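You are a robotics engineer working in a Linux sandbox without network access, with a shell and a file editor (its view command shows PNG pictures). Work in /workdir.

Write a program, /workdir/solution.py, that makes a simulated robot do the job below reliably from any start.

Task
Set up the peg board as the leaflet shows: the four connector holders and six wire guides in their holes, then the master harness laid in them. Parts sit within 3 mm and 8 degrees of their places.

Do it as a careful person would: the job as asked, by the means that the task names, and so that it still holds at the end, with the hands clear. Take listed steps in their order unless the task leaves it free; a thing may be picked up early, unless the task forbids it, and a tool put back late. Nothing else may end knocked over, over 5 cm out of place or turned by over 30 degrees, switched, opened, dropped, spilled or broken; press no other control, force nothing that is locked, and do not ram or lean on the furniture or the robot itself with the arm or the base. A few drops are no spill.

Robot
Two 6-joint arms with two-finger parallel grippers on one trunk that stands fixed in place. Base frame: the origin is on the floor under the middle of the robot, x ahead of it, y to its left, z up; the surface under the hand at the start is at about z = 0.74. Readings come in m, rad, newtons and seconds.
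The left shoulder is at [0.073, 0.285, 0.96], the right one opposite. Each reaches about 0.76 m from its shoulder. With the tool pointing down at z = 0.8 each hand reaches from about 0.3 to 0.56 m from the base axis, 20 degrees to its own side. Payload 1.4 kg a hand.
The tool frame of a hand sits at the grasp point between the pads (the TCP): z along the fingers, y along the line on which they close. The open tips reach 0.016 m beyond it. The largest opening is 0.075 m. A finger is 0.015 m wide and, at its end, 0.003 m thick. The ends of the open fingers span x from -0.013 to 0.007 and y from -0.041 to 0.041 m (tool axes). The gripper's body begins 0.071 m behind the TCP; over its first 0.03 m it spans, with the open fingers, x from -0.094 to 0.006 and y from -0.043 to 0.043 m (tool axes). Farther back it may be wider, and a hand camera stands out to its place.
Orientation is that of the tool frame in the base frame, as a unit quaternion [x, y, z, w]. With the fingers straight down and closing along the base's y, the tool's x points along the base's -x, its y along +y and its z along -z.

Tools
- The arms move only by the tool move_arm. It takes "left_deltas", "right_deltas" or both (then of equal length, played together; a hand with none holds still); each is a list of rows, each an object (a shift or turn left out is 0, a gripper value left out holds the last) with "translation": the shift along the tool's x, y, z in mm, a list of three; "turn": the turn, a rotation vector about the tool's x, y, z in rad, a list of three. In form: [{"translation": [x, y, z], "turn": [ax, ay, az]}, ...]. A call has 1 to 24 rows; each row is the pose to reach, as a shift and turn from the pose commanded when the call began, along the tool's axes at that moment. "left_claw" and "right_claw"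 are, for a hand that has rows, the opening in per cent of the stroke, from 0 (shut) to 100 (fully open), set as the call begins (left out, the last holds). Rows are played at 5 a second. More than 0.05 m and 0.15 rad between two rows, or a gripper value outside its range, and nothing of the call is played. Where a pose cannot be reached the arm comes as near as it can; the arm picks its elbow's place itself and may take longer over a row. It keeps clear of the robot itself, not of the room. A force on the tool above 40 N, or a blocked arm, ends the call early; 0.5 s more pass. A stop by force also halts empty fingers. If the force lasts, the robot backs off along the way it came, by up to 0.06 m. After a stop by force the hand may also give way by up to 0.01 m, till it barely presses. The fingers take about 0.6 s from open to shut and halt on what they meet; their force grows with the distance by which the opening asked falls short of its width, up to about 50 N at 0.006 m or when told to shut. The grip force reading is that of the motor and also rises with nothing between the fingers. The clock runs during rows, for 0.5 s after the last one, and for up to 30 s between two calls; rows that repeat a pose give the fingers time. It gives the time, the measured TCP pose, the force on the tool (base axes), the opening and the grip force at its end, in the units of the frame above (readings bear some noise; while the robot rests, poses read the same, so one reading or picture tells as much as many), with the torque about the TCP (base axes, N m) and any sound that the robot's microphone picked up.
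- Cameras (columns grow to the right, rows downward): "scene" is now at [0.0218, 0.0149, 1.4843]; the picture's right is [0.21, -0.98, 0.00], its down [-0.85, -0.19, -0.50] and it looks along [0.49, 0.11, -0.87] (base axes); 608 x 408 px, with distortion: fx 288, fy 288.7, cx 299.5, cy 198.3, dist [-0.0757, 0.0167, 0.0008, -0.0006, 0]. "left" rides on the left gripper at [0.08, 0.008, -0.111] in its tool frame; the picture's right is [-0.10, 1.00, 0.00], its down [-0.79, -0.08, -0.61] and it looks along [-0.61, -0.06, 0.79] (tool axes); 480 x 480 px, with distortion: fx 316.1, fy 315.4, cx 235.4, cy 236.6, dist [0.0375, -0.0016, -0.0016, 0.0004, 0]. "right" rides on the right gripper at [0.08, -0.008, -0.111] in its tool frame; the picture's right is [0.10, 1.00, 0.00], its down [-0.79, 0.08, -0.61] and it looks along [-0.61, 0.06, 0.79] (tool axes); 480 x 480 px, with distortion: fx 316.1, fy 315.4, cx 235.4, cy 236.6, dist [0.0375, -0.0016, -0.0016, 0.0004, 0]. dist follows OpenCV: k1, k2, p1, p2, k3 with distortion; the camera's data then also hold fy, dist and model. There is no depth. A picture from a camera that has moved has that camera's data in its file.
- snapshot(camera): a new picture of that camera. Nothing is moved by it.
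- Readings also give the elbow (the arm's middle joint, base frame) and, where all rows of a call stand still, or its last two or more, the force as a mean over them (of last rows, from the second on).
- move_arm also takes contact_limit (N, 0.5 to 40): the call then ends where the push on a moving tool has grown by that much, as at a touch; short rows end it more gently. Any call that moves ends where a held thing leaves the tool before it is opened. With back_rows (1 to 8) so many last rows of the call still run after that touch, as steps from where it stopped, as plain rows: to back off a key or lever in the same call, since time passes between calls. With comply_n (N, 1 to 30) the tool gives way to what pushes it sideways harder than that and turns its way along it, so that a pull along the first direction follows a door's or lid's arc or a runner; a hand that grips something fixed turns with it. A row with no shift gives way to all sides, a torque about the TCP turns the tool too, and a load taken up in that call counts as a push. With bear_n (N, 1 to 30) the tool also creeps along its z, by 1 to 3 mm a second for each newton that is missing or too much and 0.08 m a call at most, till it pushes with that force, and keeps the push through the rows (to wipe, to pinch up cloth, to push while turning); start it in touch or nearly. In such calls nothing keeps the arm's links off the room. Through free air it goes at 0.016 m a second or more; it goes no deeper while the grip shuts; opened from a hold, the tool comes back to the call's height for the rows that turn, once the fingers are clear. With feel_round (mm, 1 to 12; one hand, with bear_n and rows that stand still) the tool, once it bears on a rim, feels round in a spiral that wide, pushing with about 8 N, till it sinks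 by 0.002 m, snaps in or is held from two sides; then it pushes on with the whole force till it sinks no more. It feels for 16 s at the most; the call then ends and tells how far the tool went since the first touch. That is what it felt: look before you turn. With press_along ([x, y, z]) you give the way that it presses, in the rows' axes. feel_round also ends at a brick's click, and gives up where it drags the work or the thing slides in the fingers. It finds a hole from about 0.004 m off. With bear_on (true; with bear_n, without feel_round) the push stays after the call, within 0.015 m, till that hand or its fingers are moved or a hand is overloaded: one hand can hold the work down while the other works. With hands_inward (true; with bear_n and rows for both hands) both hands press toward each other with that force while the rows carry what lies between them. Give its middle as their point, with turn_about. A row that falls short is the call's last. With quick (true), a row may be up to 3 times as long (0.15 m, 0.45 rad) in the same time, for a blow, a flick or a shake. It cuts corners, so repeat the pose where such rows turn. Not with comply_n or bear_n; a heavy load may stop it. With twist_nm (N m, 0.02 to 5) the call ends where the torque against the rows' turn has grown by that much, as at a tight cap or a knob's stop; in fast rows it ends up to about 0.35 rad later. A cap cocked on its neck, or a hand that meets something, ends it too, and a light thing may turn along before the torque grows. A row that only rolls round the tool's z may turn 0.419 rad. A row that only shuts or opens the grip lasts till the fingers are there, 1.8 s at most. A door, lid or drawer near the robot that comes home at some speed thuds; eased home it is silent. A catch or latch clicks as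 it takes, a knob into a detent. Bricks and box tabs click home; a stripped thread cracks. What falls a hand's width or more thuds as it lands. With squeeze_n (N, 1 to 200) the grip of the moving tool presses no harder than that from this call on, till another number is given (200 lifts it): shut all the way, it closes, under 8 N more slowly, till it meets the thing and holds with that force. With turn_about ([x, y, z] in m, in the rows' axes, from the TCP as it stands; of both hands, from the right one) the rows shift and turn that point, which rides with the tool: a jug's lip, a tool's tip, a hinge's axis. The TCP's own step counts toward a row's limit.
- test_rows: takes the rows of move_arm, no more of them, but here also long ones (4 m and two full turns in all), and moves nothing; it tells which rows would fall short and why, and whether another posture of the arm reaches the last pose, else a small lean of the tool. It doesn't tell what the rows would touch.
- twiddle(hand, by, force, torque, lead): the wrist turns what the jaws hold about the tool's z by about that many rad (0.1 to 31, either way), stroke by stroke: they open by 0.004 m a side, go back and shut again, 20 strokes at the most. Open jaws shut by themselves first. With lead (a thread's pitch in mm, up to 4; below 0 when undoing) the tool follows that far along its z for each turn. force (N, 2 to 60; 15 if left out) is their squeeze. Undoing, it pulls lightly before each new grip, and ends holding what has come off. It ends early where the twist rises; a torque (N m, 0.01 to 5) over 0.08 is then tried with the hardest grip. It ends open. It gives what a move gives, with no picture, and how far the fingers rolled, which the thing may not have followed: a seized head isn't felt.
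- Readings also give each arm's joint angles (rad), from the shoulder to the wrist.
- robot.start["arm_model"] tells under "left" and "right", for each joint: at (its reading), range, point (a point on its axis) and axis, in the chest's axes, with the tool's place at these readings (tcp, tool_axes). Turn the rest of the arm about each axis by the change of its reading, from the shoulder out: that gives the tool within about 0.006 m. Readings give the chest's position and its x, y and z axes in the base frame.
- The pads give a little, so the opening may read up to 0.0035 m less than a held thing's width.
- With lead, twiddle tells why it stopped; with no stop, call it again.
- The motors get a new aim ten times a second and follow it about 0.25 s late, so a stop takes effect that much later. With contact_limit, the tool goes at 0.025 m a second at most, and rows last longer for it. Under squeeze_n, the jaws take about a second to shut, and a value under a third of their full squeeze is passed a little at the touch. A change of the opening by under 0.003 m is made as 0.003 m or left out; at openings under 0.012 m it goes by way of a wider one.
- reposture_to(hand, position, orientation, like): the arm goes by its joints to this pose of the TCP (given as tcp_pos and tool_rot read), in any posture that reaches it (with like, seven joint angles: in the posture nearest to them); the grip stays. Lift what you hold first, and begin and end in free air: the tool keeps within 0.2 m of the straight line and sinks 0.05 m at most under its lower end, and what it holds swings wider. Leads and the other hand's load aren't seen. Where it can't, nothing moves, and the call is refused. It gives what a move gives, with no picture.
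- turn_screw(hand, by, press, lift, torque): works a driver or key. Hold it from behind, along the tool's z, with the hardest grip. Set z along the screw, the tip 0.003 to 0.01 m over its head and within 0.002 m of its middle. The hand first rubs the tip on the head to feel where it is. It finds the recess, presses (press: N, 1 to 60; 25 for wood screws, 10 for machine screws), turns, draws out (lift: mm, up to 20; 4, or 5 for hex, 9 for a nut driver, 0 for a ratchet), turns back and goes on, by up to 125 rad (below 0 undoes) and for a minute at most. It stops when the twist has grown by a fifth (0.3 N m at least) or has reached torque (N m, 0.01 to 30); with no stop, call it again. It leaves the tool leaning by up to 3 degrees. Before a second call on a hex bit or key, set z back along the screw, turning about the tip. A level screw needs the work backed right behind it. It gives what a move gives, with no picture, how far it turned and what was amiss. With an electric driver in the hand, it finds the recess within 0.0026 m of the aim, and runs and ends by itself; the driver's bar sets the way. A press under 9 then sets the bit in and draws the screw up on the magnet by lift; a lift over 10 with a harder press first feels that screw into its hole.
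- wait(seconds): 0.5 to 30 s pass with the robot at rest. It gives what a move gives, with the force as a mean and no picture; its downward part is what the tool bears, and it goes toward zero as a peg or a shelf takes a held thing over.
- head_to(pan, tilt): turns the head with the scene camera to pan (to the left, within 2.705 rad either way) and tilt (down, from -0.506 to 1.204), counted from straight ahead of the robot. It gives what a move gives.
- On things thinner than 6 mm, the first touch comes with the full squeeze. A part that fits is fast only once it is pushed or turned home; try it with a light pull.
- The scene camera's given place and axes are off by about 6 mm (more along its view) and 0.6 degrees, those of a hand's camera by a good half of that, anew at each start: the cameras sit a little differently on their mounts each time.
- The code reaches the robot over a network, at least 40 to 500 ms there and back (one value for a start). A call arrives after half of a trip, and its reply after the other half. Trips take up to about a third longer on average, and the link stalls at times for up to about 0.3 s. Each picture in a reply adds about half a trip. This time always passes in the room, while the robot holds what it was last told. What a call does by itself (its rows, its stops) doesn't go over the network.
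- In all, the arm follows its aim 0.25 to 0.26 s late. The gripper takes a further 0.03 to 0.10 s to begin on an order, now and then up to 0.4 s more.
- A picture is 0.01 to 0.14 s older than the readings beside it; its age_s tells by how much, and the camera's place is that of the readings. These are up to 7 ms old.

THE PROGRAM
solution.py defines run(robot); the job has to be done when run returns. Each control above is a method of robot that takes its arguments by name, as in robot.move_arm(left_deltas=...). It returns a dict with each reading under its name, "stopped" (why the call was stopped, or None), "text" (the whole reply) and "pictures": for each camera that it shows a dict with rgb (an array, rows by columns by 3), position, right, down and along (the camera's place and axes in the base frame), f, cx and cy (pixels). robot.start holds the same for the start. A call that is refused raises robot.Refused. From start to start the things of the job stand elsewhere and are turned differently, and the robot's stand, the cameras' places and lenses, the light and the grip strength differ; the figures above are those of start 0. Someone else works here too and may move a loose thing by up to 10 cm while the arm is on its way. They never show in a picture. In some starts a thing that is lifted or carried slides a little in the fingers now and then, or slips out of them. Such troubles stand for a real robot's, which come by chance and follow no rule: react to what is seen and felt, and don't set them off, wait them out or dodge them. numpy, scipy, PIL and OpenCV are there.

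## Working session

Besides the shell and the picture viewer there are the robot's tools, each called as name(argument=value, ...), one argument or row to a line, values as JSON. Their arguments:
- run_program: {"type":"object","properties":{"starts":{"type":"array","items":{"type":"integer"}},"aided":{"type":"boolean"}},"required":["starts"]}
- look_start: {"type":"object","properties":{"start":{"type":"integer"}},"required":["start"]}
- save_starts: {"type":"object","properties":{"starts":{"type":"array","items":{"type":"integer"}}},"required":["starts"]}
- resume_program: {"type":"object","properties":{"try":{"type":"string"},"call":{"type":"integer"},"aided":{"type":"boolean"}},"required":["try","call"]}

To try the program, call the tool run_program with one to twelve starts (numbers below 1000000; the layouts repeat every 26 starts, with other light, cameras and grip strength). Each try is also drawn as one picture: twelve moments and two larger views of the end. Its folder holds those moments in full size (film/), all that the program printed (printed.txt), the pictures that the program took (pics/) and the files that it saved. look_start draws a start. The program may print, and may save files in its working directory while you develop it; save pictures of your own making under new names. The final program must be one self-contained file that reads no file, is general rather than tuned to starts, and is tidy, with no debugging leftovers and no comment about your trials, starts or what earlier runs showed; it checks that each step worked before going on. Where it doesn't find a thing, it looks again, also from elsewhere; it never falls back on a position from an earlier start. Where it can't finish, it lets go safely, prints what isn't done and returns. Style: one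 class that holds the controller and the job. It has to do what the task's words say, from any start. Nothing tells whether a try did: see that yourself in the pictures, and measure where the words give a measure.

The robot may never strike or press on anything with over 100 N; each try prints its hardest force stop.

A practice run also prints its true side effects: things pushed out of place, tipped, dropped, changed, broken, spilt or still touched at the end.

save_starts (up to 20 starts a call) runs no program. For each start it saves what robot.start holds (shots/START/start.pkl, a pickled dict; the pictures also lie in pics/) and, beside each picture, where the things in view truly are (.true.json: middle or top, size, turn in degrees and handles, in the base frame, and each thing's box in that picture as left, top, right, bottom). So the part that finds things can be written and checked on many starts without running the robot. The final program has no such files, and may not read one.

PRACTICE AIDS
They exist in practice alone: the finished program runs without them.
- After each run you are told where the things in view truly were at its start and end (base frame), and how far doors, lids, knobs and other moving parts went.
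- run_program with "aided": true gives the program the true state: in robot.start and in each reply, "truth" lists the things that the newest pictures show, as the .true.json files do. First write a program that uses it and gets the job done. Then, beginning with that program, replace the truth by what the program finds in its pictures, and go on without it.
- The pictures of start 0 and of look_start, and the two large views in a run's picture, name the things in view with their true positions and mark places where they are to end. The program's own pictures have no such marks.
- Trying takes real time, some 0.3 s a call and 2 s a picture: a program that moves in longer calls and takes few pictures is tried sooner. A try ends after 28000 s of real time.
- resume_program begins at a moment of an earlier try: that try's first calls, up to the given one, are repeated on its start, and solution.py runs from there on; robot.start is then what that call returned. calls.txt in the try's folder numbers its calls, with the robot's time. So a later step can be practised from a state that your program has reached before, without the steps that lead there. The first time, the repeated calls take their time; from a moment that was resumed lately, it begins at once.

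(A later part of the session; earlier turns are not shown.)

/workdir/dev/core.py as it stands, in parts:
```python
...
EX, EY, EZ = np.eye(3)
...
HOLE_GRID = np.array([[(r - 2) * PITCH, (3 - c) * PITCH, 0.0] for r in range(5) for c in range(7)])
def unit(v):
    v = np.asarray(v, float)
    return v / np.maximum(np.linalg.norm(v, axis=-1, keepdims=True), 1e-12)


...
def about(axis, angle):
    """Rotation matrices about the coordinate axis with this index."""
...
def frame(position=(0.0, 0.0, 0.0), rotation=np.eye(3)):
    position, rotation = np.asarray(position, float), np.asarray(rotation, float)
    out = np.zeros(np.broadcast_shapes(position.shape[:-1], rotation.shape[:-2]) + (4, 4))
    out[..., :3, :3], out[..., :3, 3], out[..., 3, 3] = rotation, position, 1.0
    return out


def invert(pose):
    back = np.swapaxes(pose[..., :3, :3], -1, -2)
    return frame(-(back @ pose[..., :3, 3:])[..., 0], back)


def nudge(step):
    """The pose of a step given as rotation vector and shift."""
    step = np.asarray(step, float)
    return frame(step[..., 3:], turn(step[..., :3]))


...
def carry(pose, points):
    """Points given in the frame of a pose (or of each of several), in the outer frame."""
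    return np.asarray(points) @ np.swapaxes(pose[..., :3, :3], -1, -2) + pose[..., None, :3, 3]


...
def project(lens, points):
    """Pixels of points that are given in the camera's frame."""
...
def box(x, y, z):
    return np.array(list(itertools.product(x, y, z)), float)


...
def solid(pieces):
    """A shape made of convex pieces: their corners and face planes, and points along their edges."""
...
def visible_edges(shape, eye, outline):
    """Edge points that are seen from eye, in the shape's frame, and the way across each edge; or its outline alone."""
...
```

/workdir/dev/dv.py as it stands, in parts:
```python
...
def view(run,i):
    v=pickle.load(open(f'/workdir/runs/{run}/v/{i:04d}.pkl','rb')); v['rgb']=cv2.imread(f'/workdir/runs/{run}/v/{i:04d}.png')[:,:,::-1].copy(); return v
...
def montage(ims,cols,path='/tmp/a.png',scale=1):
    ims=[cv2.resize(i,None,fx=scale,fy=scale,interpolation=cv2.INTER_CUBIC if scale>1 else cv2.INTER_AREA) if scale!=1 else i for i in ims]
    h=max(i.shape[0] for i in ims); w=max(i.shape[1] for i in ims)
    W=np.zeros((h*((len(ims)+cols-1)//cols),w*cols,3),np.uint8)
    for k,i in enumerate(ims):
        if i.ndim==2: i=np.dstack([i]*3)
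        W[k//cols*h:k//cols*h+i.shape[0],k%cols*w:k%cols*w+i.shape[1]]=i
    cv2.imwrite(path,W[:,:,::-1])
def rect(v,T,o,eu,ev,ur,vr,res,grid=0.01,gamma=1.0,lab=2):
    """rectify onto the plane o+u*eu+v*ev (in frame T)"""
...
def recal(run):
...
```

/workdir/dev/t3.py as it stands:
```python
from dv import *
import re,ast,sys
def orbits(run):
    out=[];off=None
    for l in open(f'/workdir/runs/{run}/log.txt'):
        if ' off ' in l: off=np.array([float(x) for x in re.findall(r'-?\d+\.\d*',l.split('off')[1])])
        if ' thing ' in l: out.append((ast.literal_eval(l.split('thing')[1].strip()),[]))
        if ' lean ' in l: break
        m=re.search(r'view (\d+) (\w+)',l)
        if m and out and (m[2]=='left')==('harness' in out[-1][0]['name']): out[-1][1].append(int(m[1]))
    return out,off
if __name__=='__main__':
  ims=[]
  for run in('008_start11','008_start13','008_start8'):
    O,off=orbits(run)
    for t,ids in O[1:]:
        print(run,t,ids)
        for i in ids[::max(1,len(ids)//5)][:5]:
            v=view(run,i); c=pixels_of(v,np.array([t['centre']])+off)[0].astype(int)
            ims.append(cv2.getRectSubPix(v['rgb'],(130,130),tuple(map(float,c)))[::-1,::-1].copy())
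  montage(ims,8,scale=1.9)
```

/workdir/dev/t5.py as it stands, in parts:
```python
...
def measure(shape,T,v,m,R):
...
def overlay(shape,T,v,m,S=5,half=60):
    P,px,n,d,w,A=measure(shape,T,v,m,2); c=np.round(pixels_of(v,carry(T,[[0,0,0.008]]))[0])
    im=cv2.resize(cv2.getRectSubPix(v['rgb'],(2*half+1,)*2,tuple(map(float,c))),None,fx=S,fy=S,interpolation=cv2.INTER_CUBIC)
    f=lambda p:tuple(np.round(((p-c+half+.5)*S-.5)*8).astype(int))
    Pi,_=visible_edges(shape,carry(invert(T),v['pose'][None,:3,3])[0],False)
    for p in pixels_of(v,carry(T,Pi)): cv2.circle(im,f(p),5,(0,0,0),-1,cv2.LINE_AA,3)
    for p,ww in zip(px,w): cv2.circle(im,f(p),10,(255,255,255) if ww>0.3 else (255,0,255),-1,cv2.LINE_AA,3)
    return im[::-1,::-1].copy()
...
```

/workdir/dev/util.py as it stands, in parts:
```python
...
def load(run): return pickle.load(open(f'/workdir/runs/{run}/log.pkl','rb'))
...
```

View /tmp/a.png

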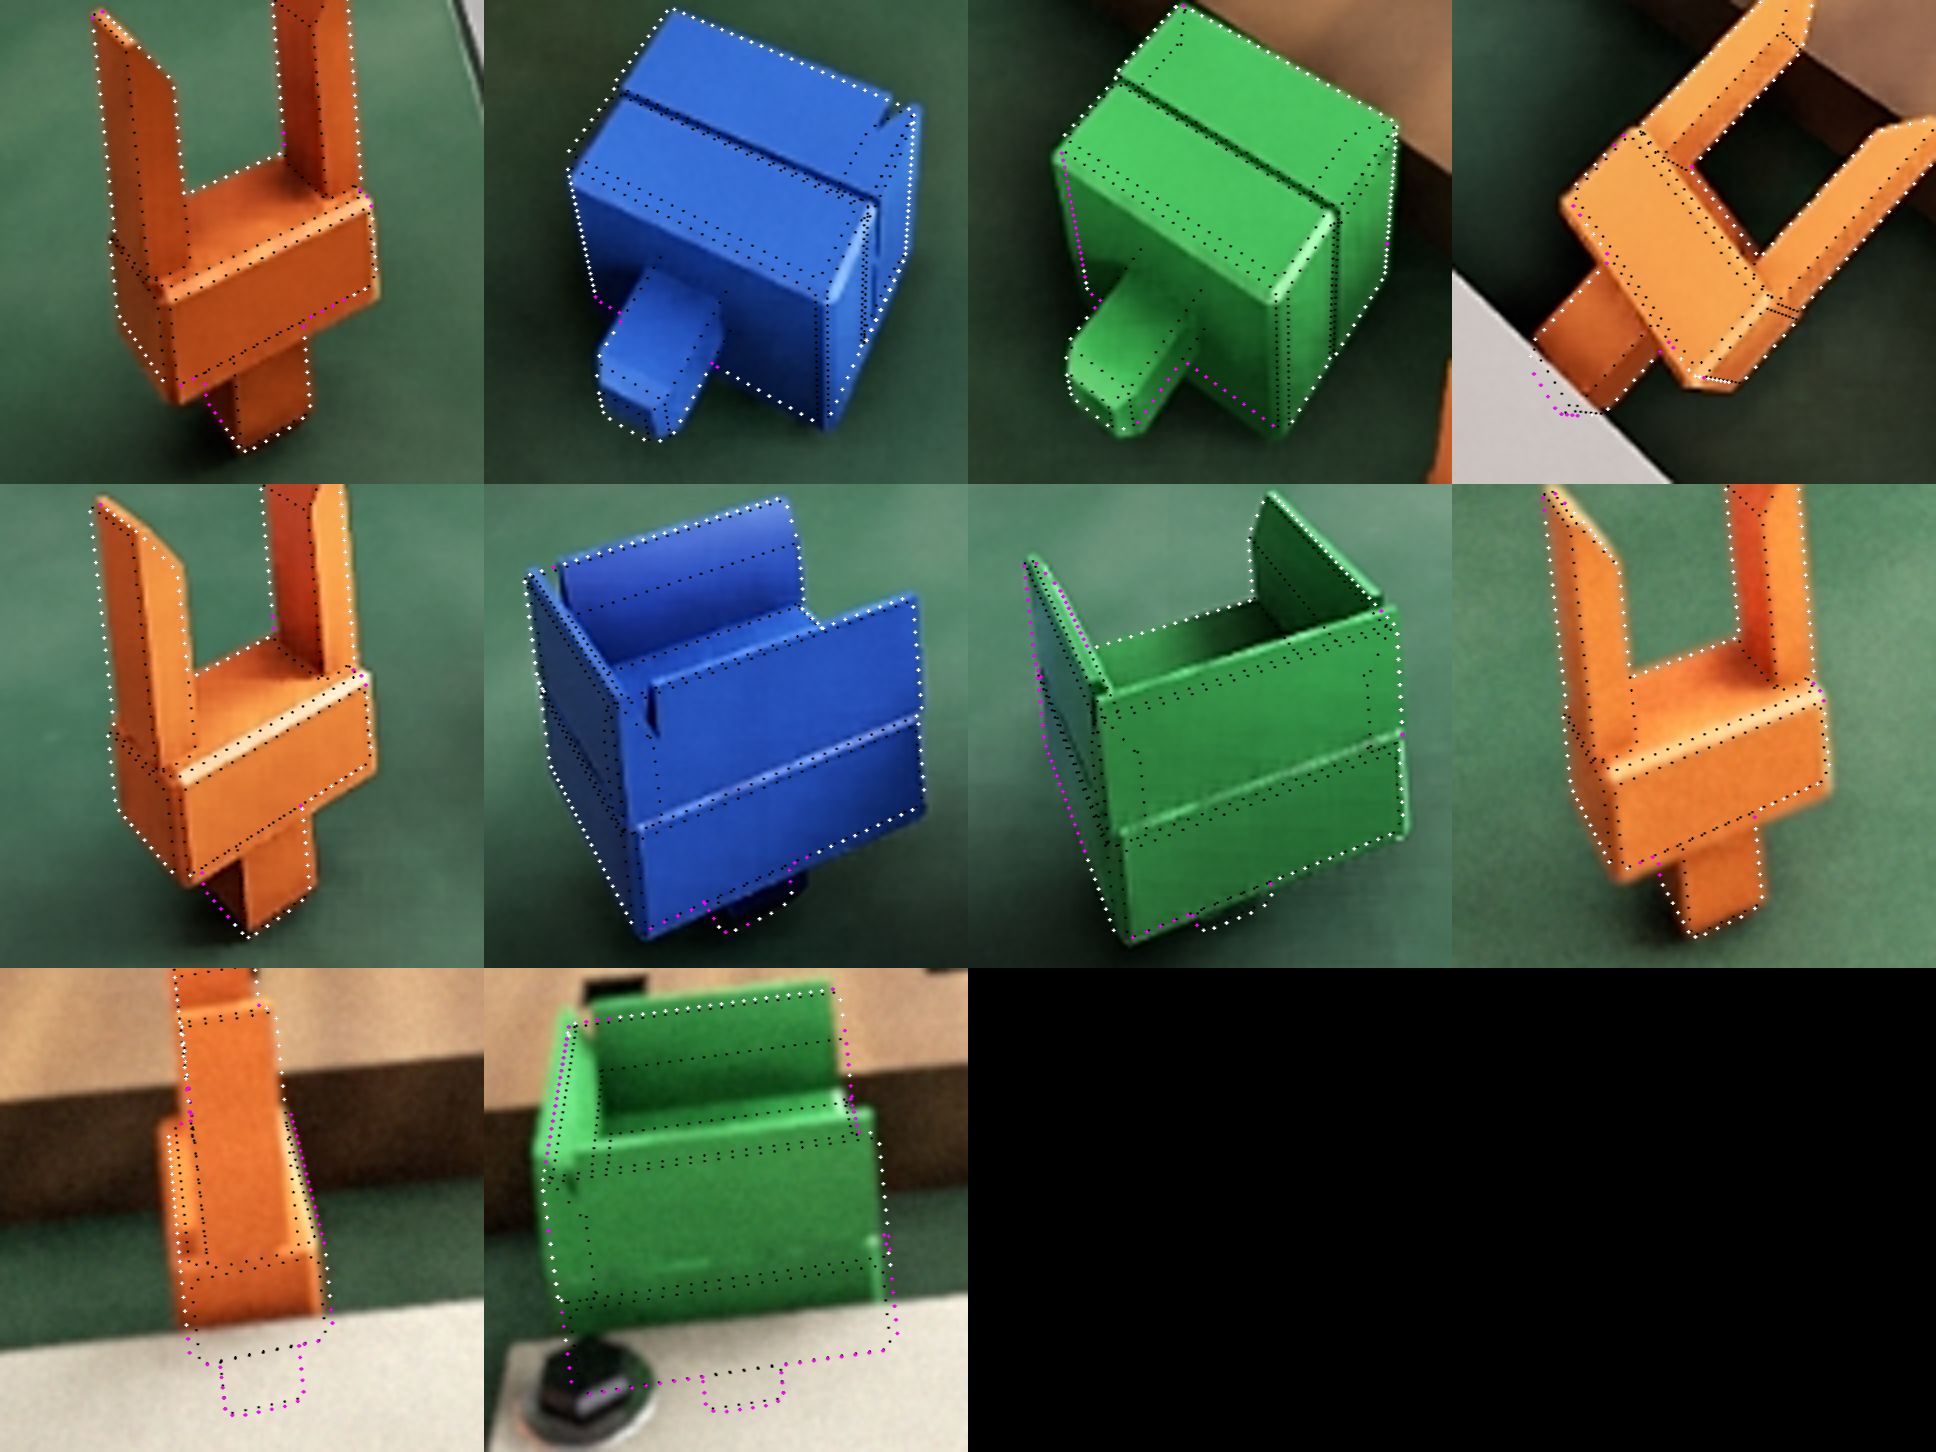

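```bash
cd /workdir/dev; cat > t6.py <<'EOF'
from t5 import *
names='a c ch L bev hx hy body top th cham wx px bw bevb tw hyw'.split()
def make(kind,g):
    a,c,ch,L,bev,hx,hy,body,top,th,cham,wx,px,bw,bevb,tw,hyw=np.array(g)*1e-3
    peg=np.vstack([box((-a,a),(-a,a),(0.001,-L+ch)),box((c-a,a-c),(c-a,a-c),(-L,))])+[px,0,0]
    b=np.vstack([box((-hx,hx),(bevb-hy,hy-bevb),(0,body-bev)),box((bevb-hx,hx-bevb),(-hy,hy),(0,body-bev)),box((bev-hx,hx-bev),(bev-hy,hy-bev),(body,))])
    def wall(span,o): return np.array([[x,o-i,z] for x in span for i,z in[(0,body-.001),(th,body-.001),(th,top-cham),(tw,top),(0,top)]])
    if kind=='g': w=wall((-wx,wx),hyw); P=[peg,b,w,w*[1,-1,1]]
    else:
        w=wall((-wx,hx),hyw); P=[peg,b,w,w*[1,-1,1],wall((-bw,bw),hx)@about(2,np.pi/2).T]
    return solid(P)
G={'g':np.array([4.7,1.5,2,16,1,8,14,13,40,5,6,5,0,0,1,1,14.]),'h':np.array([4.7,1.5,2,16,1,18,17,13,26,4,5,14.5,0,17,1,1,17.])}
sets=pickle.load(open('/tmp/sets.pkl','rb'))
def outline(shape,T,v):
    P,A=visible_edges(shape,carry(invert(T),v['pose'][None,:3,3])[0],True); C=invert(v['pose'])@T; px=project(v,carry(C,P)); return px,unit(project(v,carry(C,P+1e-4*A))-px)
def dist(o,E,n):
    i=cKDTree(np.c_[o[0],6*o[1]]).query(np.c_[E,6*n])[1]; return ((E-o[0][i])*o[1][i]).sum(1)
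ims=[]
for kind in 'gh':
    S=[list(s) for k,s in enumerate(sets) if s[0]==kind and k not in(1,)]; g=G[kind].copy(); ng=len(g)
    for it,R in enumerate((4,3,3,2,2,2,2)):
        shape=make(kind,g); alts=[make(kind,g+0.15*e) for e in np.eye(ng)]
        nv=sum(len(s[2]) for s in S); N=ng+6*len(S)+2*nv+1; H=np.eye(N)*1e-3; b=np.zeros(N); H[:ng,:ng]+=np.eye(ng)*2; b[:ng]=2*(G[kind]-g); k=ng+6*len(S); ds=[]
        H[-1,-1]+=1e5*0+50
        for si,s in enumerate(S):
            T=s[1]
            for v,m in zip(s[2],s[3]):
                P,px,n,d,w,A=measure(shape,T,v,m,R); E=px+d[:,None]*n; J=np.zeros((N,len(P)))
                J[ng+6*si:ng+6*si+6]=((project(v,carry(invert(v['pose'])@T@nudge(1e-5*np.eye(6)),P))-px)*n).sum(2)/1e-5/1000
                J[k:k+2]=n.T; H[k,k]+=.3; H[k+1,k+1]+=.3; o=v.setdefault('o',np.zeros(2)); b[k:k+2]-=.3*o; k+=2; J[-1]=1
                d0=dist((px,n),E,n)
                for e in range(ng): x=(d0-dist(outline(alts[e],T,v),E,n))/0.15; J[e]=np.where(np.abs(x)<5,x,0)
                ds.append(d[w>.5]); w=w/(1+(d/(0.25*R))**2)**2; H+=(J*w)@J.T; b+=(J*w)@d
        x=np.linalg.solve(H,b); g+=np.clip(x[:ng],-.7,.7); g[[4,14,15,1]]=np.maximum(g[[4,14,15,1]],.2); k=ng+6*len(S)
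        for si,s in enumerate(S):
            s[1]=s[1]@nudge(x[ng+6*si:ng+6*si+6]/1000)
            for v in s[2]: v['cx']+=x[k]; v['cy']+=x[k+1]; v['o']+=x[k:k+2]; k+=2
        print(kind,'mad %.3f bias %.2f'%(np.median(np.abs(np.concatenate(ds))),x[-1]),dict(zip(names,g.round(2).tolist())) if it>4 else '')
    print('offsets px',np.std([v['o'] for s in S for v in s[2]],0),'low',[carry(s[1],shape['corners'])[:,2].min().round(4) for s in S])
    for s in S[:2]: ims+=[overlay(shape,s[1],s[2][i],s[3][i],4) for i in(0,2)]
montage(ims,4)
EOF
python3 t6.py
```

```text
g mad 0.780 bias 0.06 
g mad 0.304 bias 0.07 
g mad 0.255 bias 0.01 
g mad 0.182 bias 0.02 
g mad 0.167 bias 0.04 
g mad 0.164 bias 0.04 {'a': 5.03, 'c': 2.14, 'ch': 2.39, 'L': 14.94, 'bev': 1.01, 'hx': 8.07, 'hy': 14.02, 'body': 13.02, 'top': 40.92, 'th': 5.09, 'cham': 5.92, 'wx': 5.04, 'px': -0.01, 'bw': 0.0, 'bevb': 1.07, 'tw': 1.32, 'hyw': 14.03}
g mad 0.164 bias 0.04 {'a': 5.03, 'c': 2.2, 'ch': 2.39, 'L': 14.94, 'bev': 1.01, 'hx': 8.07, 'hy': 14.01, 'body': 13.04, 'top': 40.95, 'th': 5.09, 'cham': 5.93, 'wx': 5.04, 'px': -0.01, 'bw': 0.0, 'bevb': 1.05, 'tw': 1.32, 'hyw': 14.03}
offsets px [0.9174 1.1009] low [np.float64(0.7388), np.float64(0.7388), np.float64(0.7389), np.float64(0.7387), np.float64(0.7388)]
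h mad 0.800 bias 0.12 
h mad 0.429 bias 0.08 
h mad 0.360 bias 0.07 
h mad 0.264 bias 0.05 
h mad 0.234 bias 0.03 
h mad 0.224 bias 0.04 {'a': 4.98, 'c': 1.87, 'ch': 2.43, 'L': 15.34, 'bev': 1.2, 'hx': 18.05, 'hy': 17.08, 'body': 12.96, 'top': 26.69, 'th': 3.87, 'cham': 5.32, 'wx': 14.51, 'px': 1.49, 'bw': 17.06, 'bevb': 1.32, 'tw': 0.78, 'hyw': 16.98}
h mad 0.210 bias 0.03 {'a': 4.99, 'c': 1.85, 'ch': 2.44, 'L': 15.31, 'bev': 1.15, 'hx': 18.05, 'hy': 17.09, 'body': 12.92, 'top': 26.72, 'th': 3.87, 'cham': 5.3, 'wx': 14.5, 'px': 1.51, 'bw': 17.06, 'bevb': 1.34, 'tw': 0.8, 'hyw': 16.98}
offsets px [1.0387 0.9125] low [np.float64(0.739), np.float64(0.7389), np.float64(0.7375), np.float64(0.7383)]
```

View /tmp/a.png

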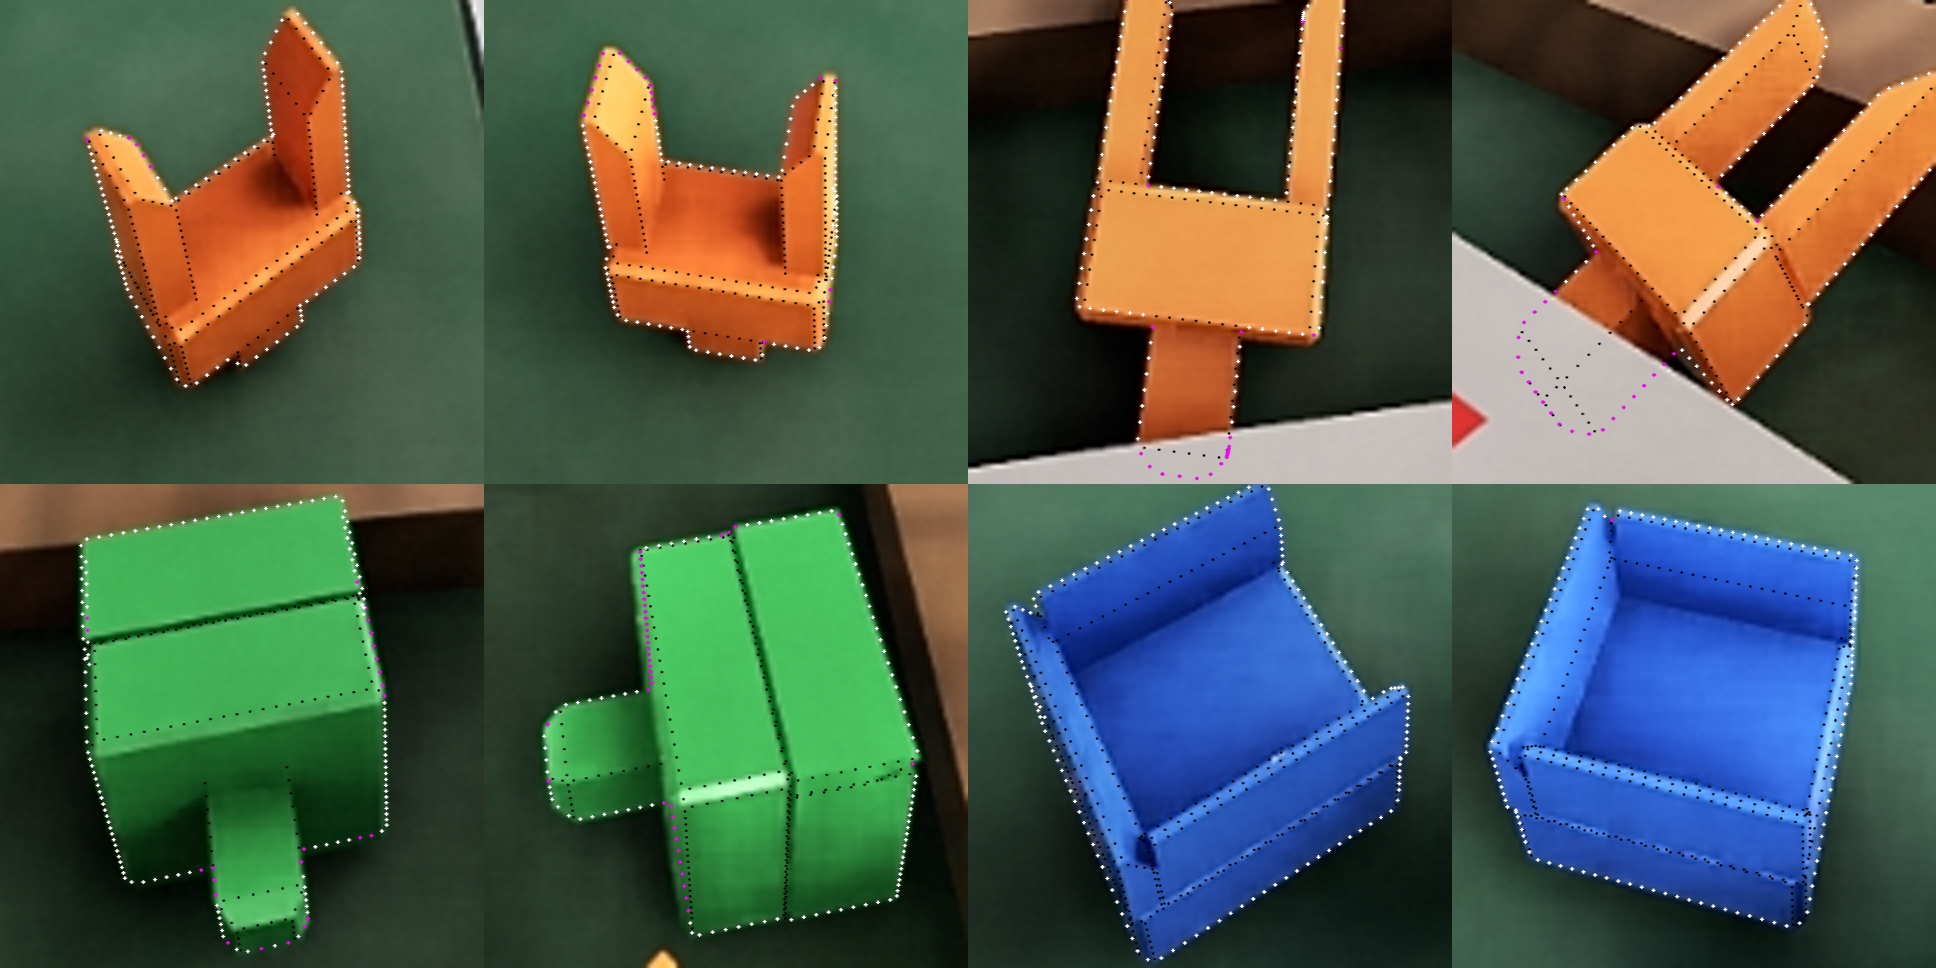

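```bash
cd /workdir/dev; python3 - <<'EOF'
s=open('t6.py').read()
s=s.replace("bevb tw hyw'","bevb tw hyw bb'").replace("bevb,tw,hyw=np","bevb,tw,hyw,bb=np")
s=s.replace("(0,body-bev))","(bb,body-bev))").replace("(body,))])","(body,)),box((bb-hx,hx-bb),(bb-hy,hy-bb),(0,))])")
s=s.replace("[4.7,1.5,2,16,1,8,14,13,40,5,6,5,0,0,1,1,14.]","[5,2,2.4,14,1,8,14,14,42,5,6,5,0,0,1,1,14.,1]").replace("[4.7,1.5,2,16,1,18,17,13,26,4,5,14.5,0,17,1,1,17.]","[5,2,2.4,14,1,18,17,14,28,4,5,14.5,2,17,1,1,17.,1]")
s=s.replace("g=G[kind].copy();","g=G[kind].copy(); [x.__setitem__(1,x[1]@frame([0,0,-0.001])) for x in S];").replace("g[[4,14,15,1]]=np.maximum(g[[4,14,15,1]],.2)","g[[4,14,15,1,17]]=np.maximum(g[[4,14,15,1,17]],.2)")
open('t6.py','w').write(s)
EOF
python3 t6.py | grep "{\|offs"
cat > t7.py <<'EOF'
from t3 import *
run='008_start13'; j,V=recal(run); O,off=orbits(run)
v=V[68]; print([ (w['id'],w['camera'],w['found'].sum()) for w in V[1:] if w['fixed']][:30])
k=np.flatnonzero(v['found']); k=k[np.argmin(np.linalg.norm(carry(j.board,HOLE_GRID[k])-v['pose'][:3,3],axis=1))]
a=rect(v,j.board,HOLE_GRID[k],EY,EX,(-.012,.012),(-.012,.012),0.00005,grid=0.001,gamma=0.6)
v=[w for w in V[1:] if w['fixed'] and w['camera']=='right'][0]
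b=rect(v,j.board,[0,0,0],EY,EX,(-.48,.2),(-.24,.2),0.0005,grid=0.01,lab=5)
cv2.imwrite('/tmp/a.png',np.vstack([np.hstack([a,np.zeros((a.shape[0],b.shape[1]-a.shape[1],3),np.uint8)]),b])[:,:,::-1])
EOF
python3 t7.py
```

```text
g mad 0.151 bias -0.01 {'a': 5.06, 'c': 2.3, 'ch': 2.14, 'L': 13.82, 'bev': 1.09, 'hx': 8.11, 'hy': 14.05, 'body': 14.0, 'top': 41.88, 'th': 5.15, 'cham': 6.02, 'wx': 5.07, 'px': -0.02, 'bw': 0.0, 'bevb': 1.07, 'tw': 1.33, 'hyw': 14.06, 'bb': 0.91}
g mad 0.151 bias -0.00 {'a': 5.05, 'c': 2.24, 'ch': 2.07, 'L': 13.76, 'bev': 1.08, 'hx': 8.11, 'hy': 14.06, 'body': 13.98, 'top': 41.88, 'th': 5.14, 'cham': 6.02, 'wx': 5.07, 'px': -0.02, 'bw': 0.0, 'bevb': 1.07, 'tw': 1.31, 'hyw': 14.06, 'bb': 0.91}
offsets px [0.9187 1.0128] low [np.float64(0.739), np.float64(0.7387), np.float64(0.7392), np.float64(0.739), np.float64(0.7392)]
h mad 0.172 bias 0.01 {'a': 5.05, 'c': 2.0, 'ch': 2.65, 'L': 14.14, 'bev': 1.08, 'hx': 18.06, 'hy': 17.09, 'body': 14.03, 'top': 28.04, 'th': 3.98, 'cham': 5.42, 'wx': 14.22, 'px': 1.97, 'bw': 17.08, 'bevb': 1.28, 'tw': 1.08, 'hyw': 17.01, 'bb': 1.23}
h mad 0.173 bias 0.02 {'a': 5.05, 'c': 2.0, 'ch': 2.61, 'L': 14.13, 'bev': 1.09, 'hx': 18.06, 'hy': 17.09, 'body': 14.05, 'top': 28.05, 'th': 3.97, 'cham': 5.4, 'wx': 14.19, 'px': 2.01, 'bw': 17.08, 'bevb': 1.3, 'tw': 1.07, 'hyw': 17.0, 'bb': 1.25}
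offsets px [1.0401 0.9526] low [np.float64(0.7387), np.float64(0.7388), np.float64(0.7378), np.float64(0.7384)]
[(2, 'scene', np.int64(33)), (3, 'left', np.int64(27)), (4, 'left', np.int64(26)), (5, 'left', np.int64(25)), (6, 'left', np.int64(22)), (7, 'left', np.int64(17)), (8, 'left', np.int64(17)), (9, 'left', np.int64(25)), (10, 'left', np.int64(26)), (11, 'left', np.int64(20)), (12, 'left', np.int64(13)), (13, 'left', np.int64(6)), (19, 'right', np.int64(32)), (20, 'right', np.int64(26)), (21, 'right', np.int64(23)), (22, 'right', np.int64(27)), (23, 'right', np.int64(24)), (24, 'right', np.int64(15)), (25, 'right', np.int64(22)), (26, 'right', np.int64(26)), (27, 'right', np.int64(26)), (28, 'right', np.int64(16)), (29, 'right', np.int64(24)), (30, 'right', np.int64(27)), (31, 'right', np.int64(17)), (35, 'right', np.int64(6)), (36, 'right', np.int64(17)), (37, 'right', np.int64(27)), (47, 'right', np.int64(6)), (48, 'right', np.int64(6))]
```

View /tmp/a.png

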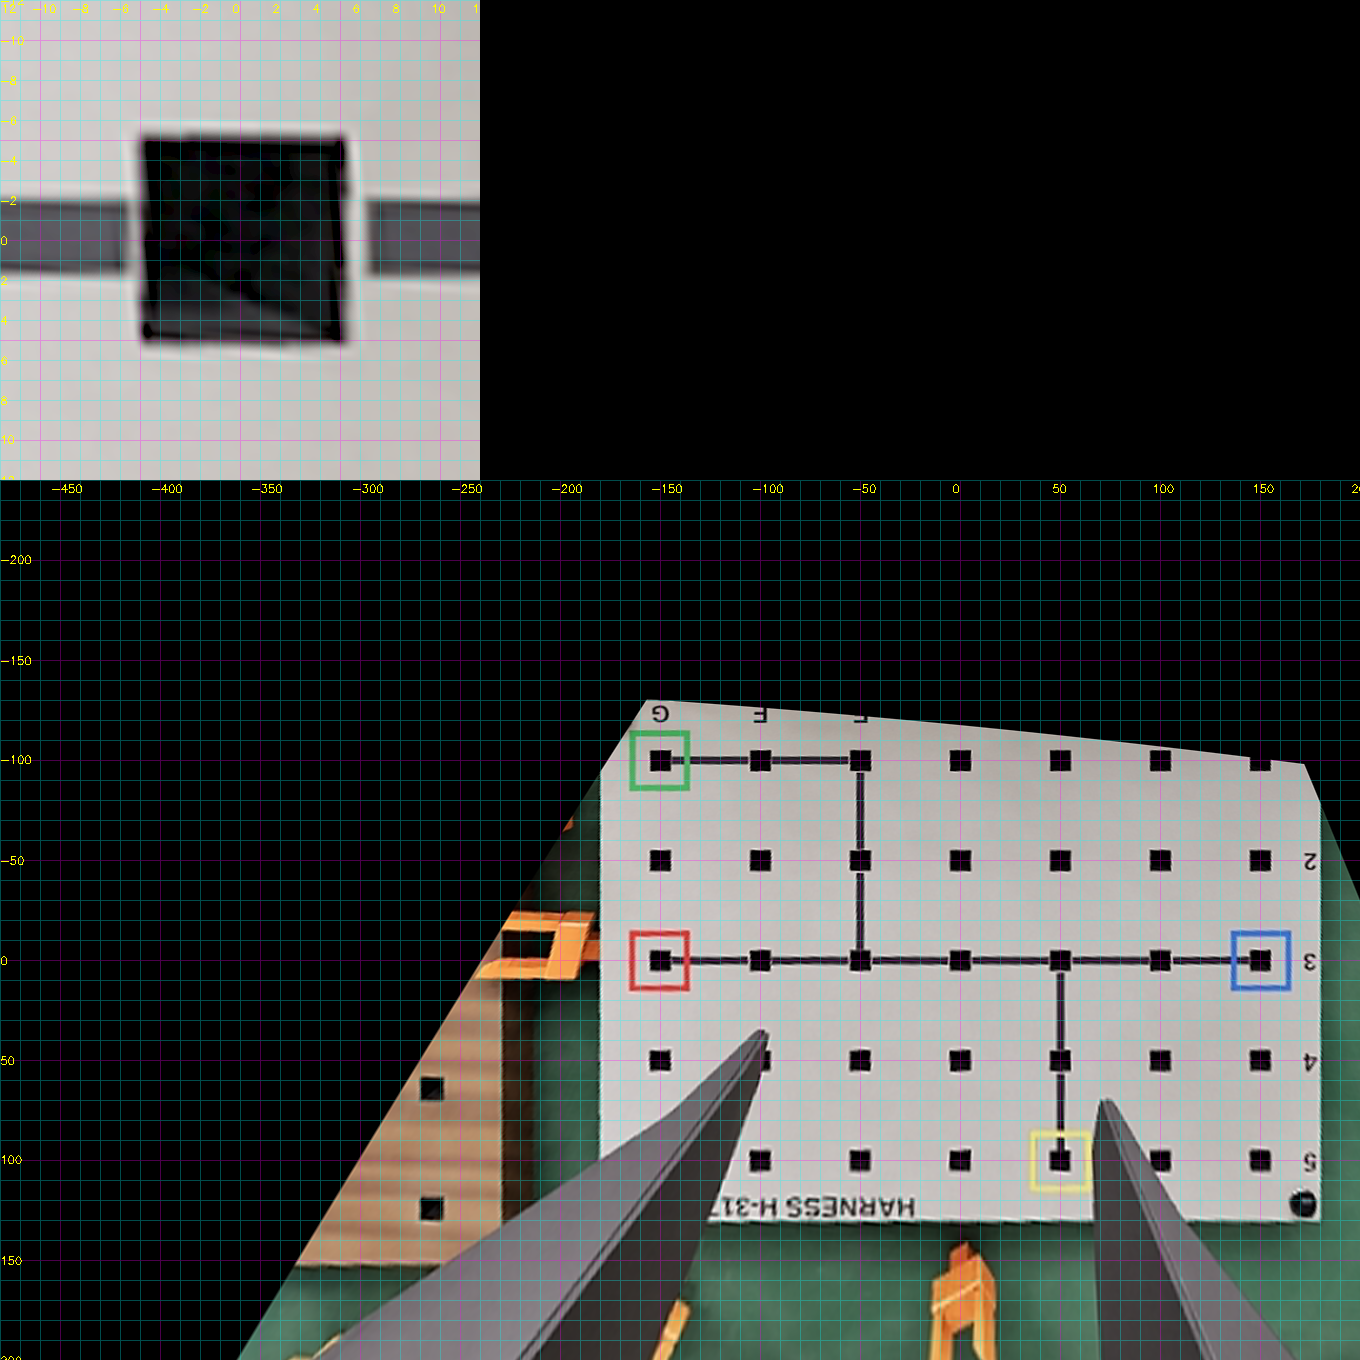

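```bash
cd /workdir/dev; cat > t8.py <<'EOF'
from t3 import *
run='008_start8'; j,V=recal(run); O,off=orbits(run); W=j.board@invert(frame(j.board[:3,3]-off))
t,ids=O[0]; T=W@frame(t['centre'],about(2,np.radians(t['yaw'])))
a=rect(V[ids[6]],T,[0,0,0],EX,EY,(-.19,.19),(-.135,.135),0.0003,grid=0.01,gamma=0.6)
v=V[ids[2]]['rgb'][::-1,::-1]; b=cv2.resize(v[340:470,0:160],None,fx=4,fy=4,interpolation=cv2.INTER_CUBIC)
run='008_start13'; j,V=recal(run); O,off=orbits(run); v=V[O[0][1][6]]['rgb'][::-1,::-1]; c=cv2.resize(v[350:480,320:480],None,fx=4,fy=4,interpolation=cv2.INTER_CUBIC)
cv2.imwrite('/tmp/a.png',np.vstack([a[:,:1266],np.hstack([b,c])[:,:1266]])[:,:,::-1])
EOF
python3 t8.py
```

```text
(no output)
```

View /tmp/a.png

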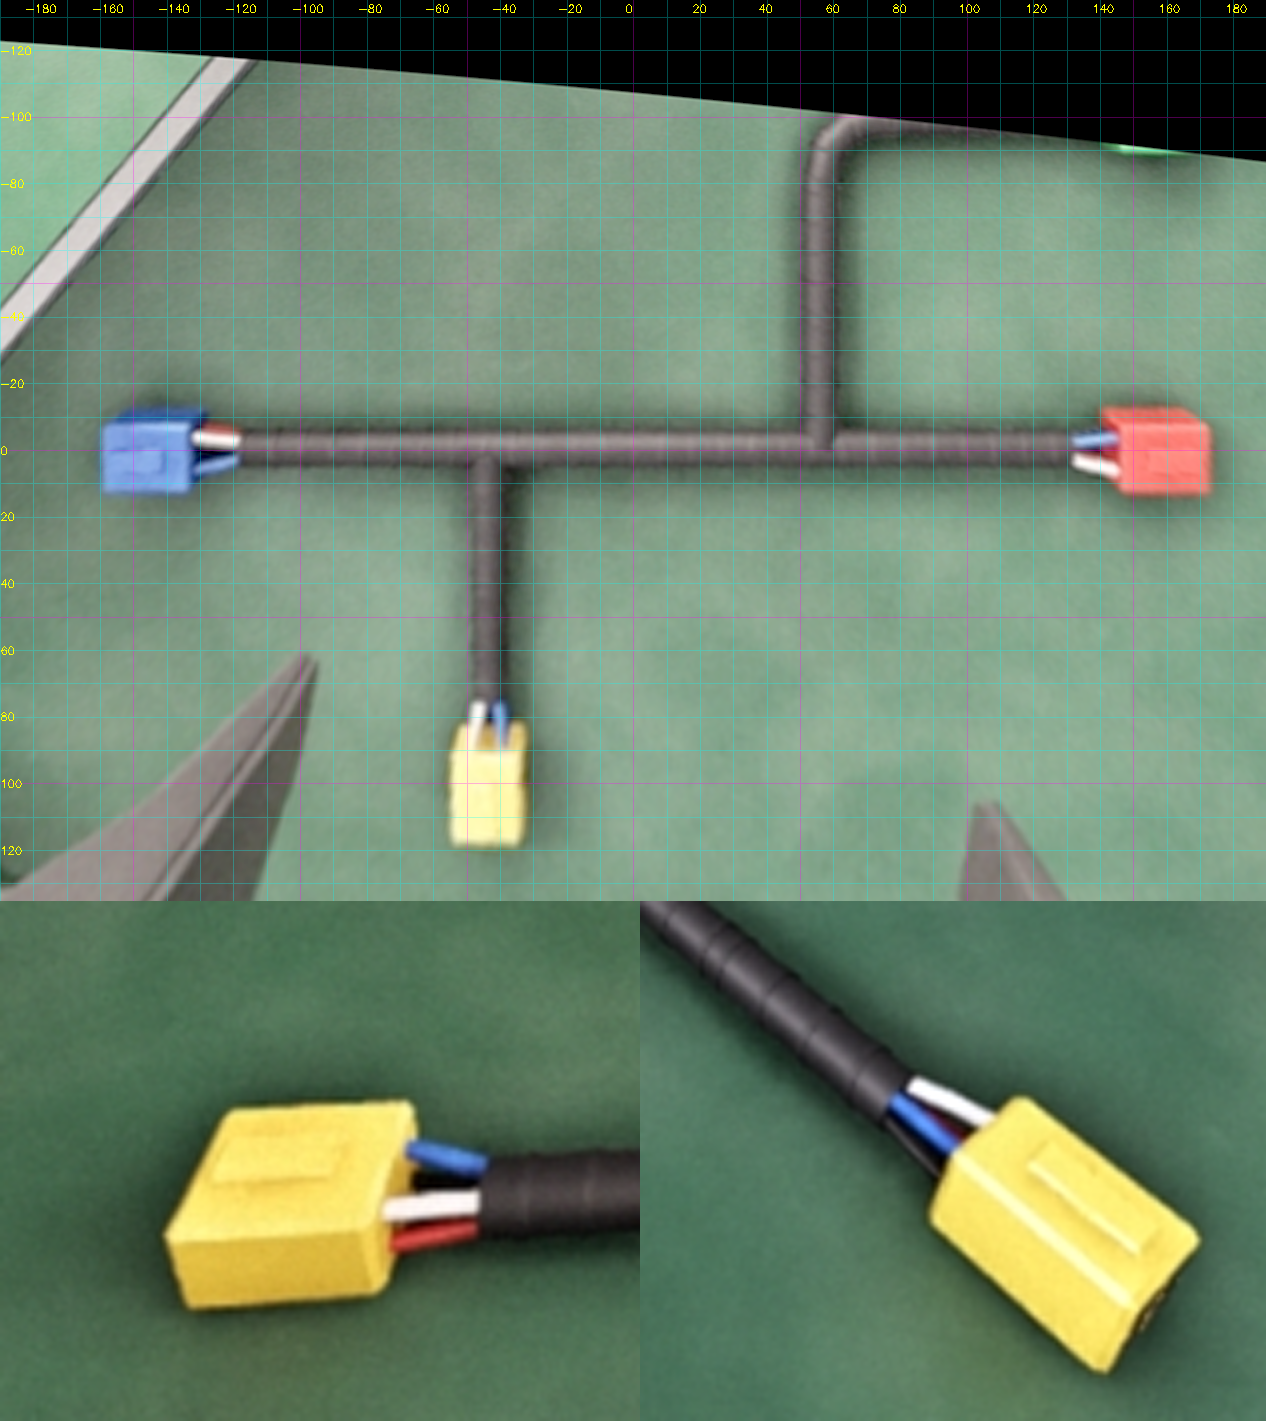

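```bash
cd /workdir/dev; python3 -c "
from dv import *
import json
ims=[view(r,2)['rgb'] for r in('008_start11','008_start13','008_start8')]
for s in (0,1,4,5,12,17): ims.append(pickle.load(open(f'/workdir/shots/{s}/start.pkl','rb'))['pictures']['scene']['rgb'])
montage(ims,3)
for s in range(20):
    T=[]
    for f in glob.glob(f'/workdir/shots/{s}/**/*.true.json',recursive=True):
        d=json.load(open(f)); T+=d if isinstance(d,list) else d.get('things',[])
    seen={}
    for t in T:
        if t['name'] not in('wire guide','connector holder','master harness'): seen[(t['name'],tuple(t['centre']))]=t
    print(s,[(t['name'][:7],t['centre'][:2],t['yaw']) for t in seen.values()])
print([(t['name'],t['size']) for t in seen.values()])
"
```

```text
0 [('peg sta', [0.385, -0.33], -90.0)]
1 [('peg sta', [0.385, -0.43], -90.0)]
2 [('wire sp', [0.32, -0.785], 0.0), ('parts b', [0.34, 0.675], -178.0), ('peg sta', [0.435, -0.38], -90.0)]
3 [('peg sta', [0.435, -0.48], -90.0)]
4 [('peg sta', [0.385, -0.33], -90.0)]
5 [('peg sta', [0.435, -0.48], -90.0)]
6 [('wire sp', [0.32, -0.685], 0.0), ('peg sta', [0.435, -0.28], -90.0), ('parts b', [0.34, 0.775], -178.0)]
7 [('wire sp', [0.27, -0.735], 0.0), ('peg sta', [0.385, -0.33], -90.0)]
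8 [('peg sta', [0.435, -0.48], -90.0)]
9 [('peg sta', [0.432, -0.402], -88.0)]
10 [('wire sp', [0.32, -0.735], 0.0), ('peg sta', [0.435, -0.33], -90.0)]
11 [('peg sta', [0.43, -0.35], -91.0)]
12 [('wire sp', [0.37, -0.735], 0.0), ('peg sta', [0.485, -0.33], -90.0)]
13 [('peg sta', [0.435, -0.38], -90.0)]
14 [('peg sta', [0.385, -0.33], -90.0)]
15 [('peg sta', [0.385, -0.38], -90.0)]
16 [('peg sta', [0.435, -0.33], -90.0)]
17 [('peg sta', [0.385, -0.33], -90.0)]
18 [('peg sta', [0.485, -0.43], -90.0), ('wire sp', [0.37, -0.835], 0.0)]
19 [('peg sta', [0.385, -0.43], -90.0)]
[('peg stand', [0.15, 0.296, 0.02])]
```

View /tmp/a.png

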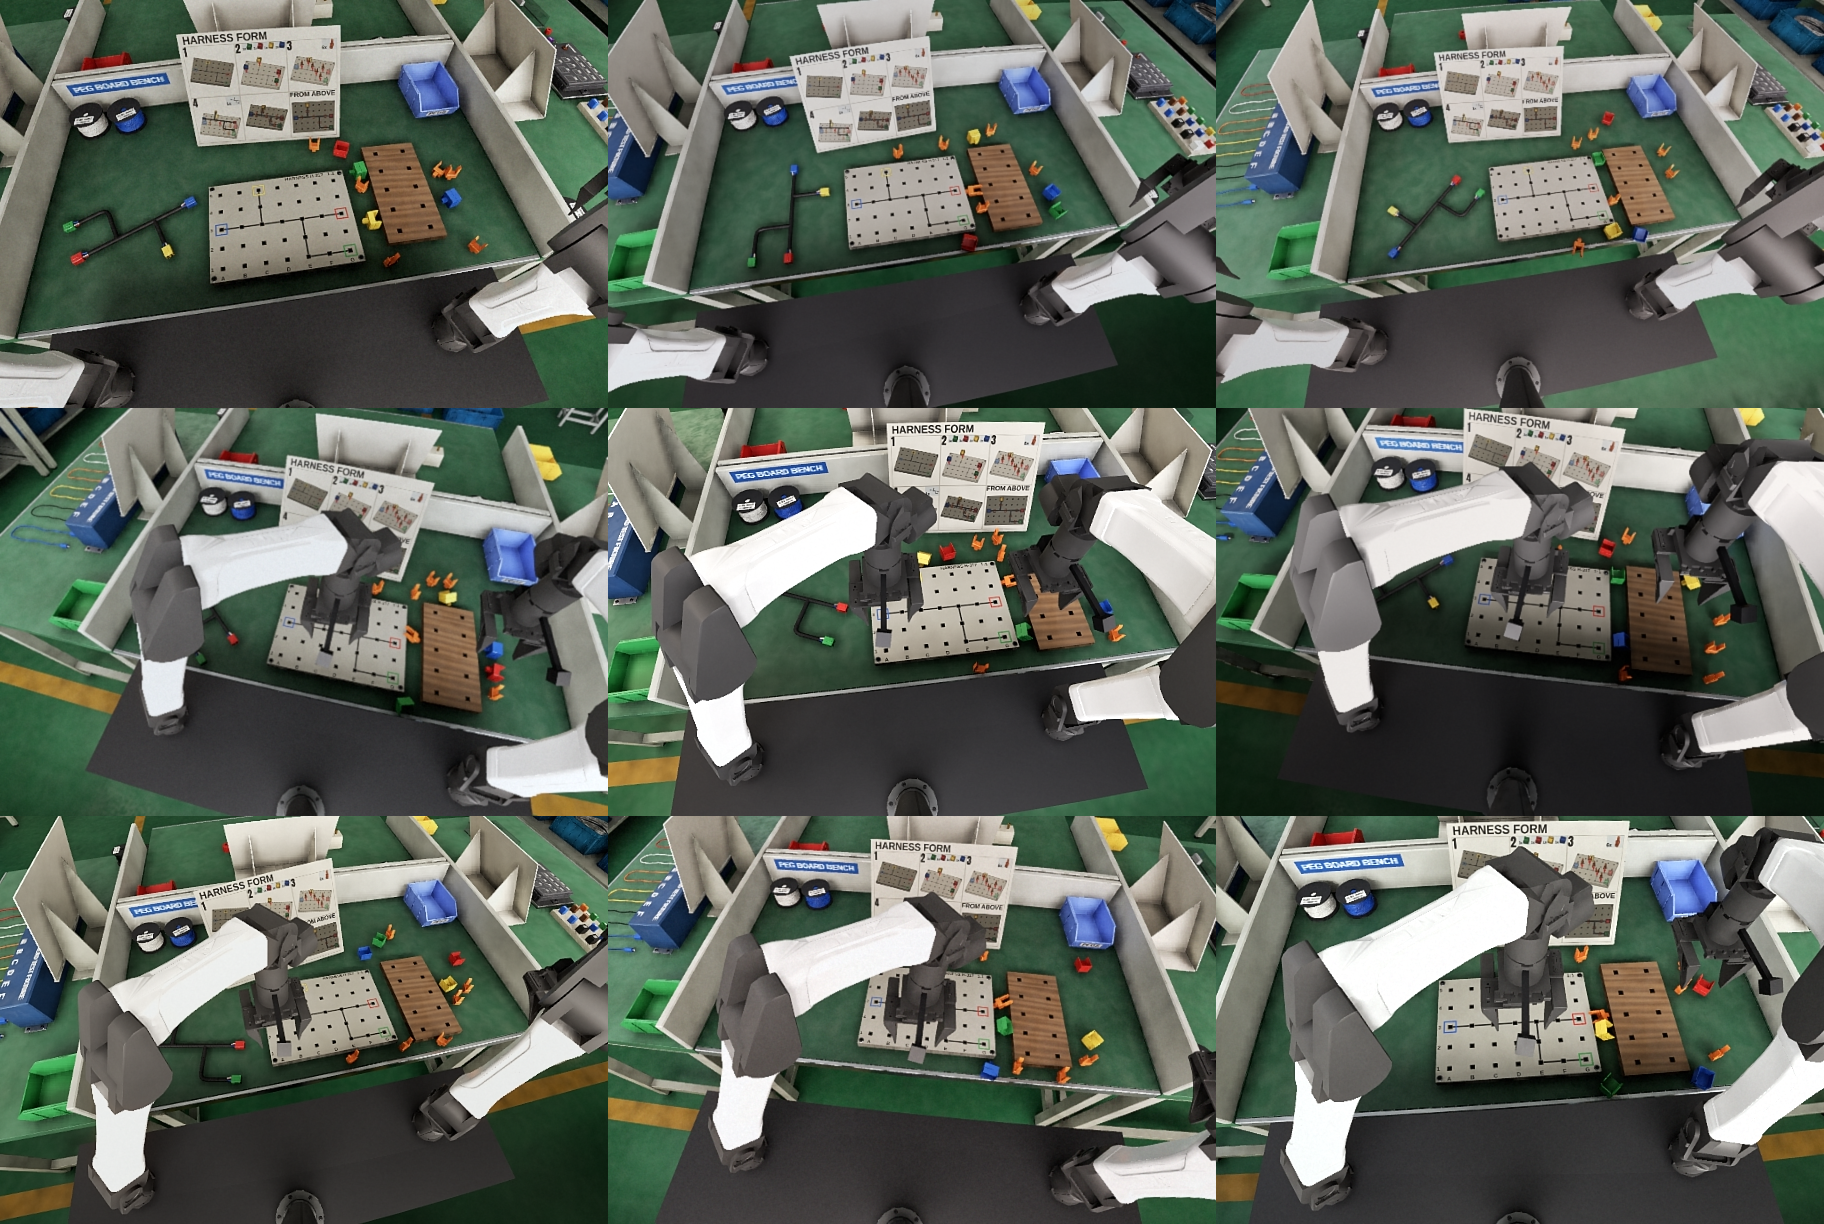

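```bash
cd /workdir/dev; python3 -c "
from dv import *
ims=[]
for r in('008_start11','008_start8'):
    v=view(r,2); ims.append(rect(v,v['board'],[0,0,-0.021],EY,EX,(-.8,.75),(-.32,.62),0.001,grid=0.02,lab=5,gamma=0.8))
montage(ims,1)
"
```

```text
(no output)
```

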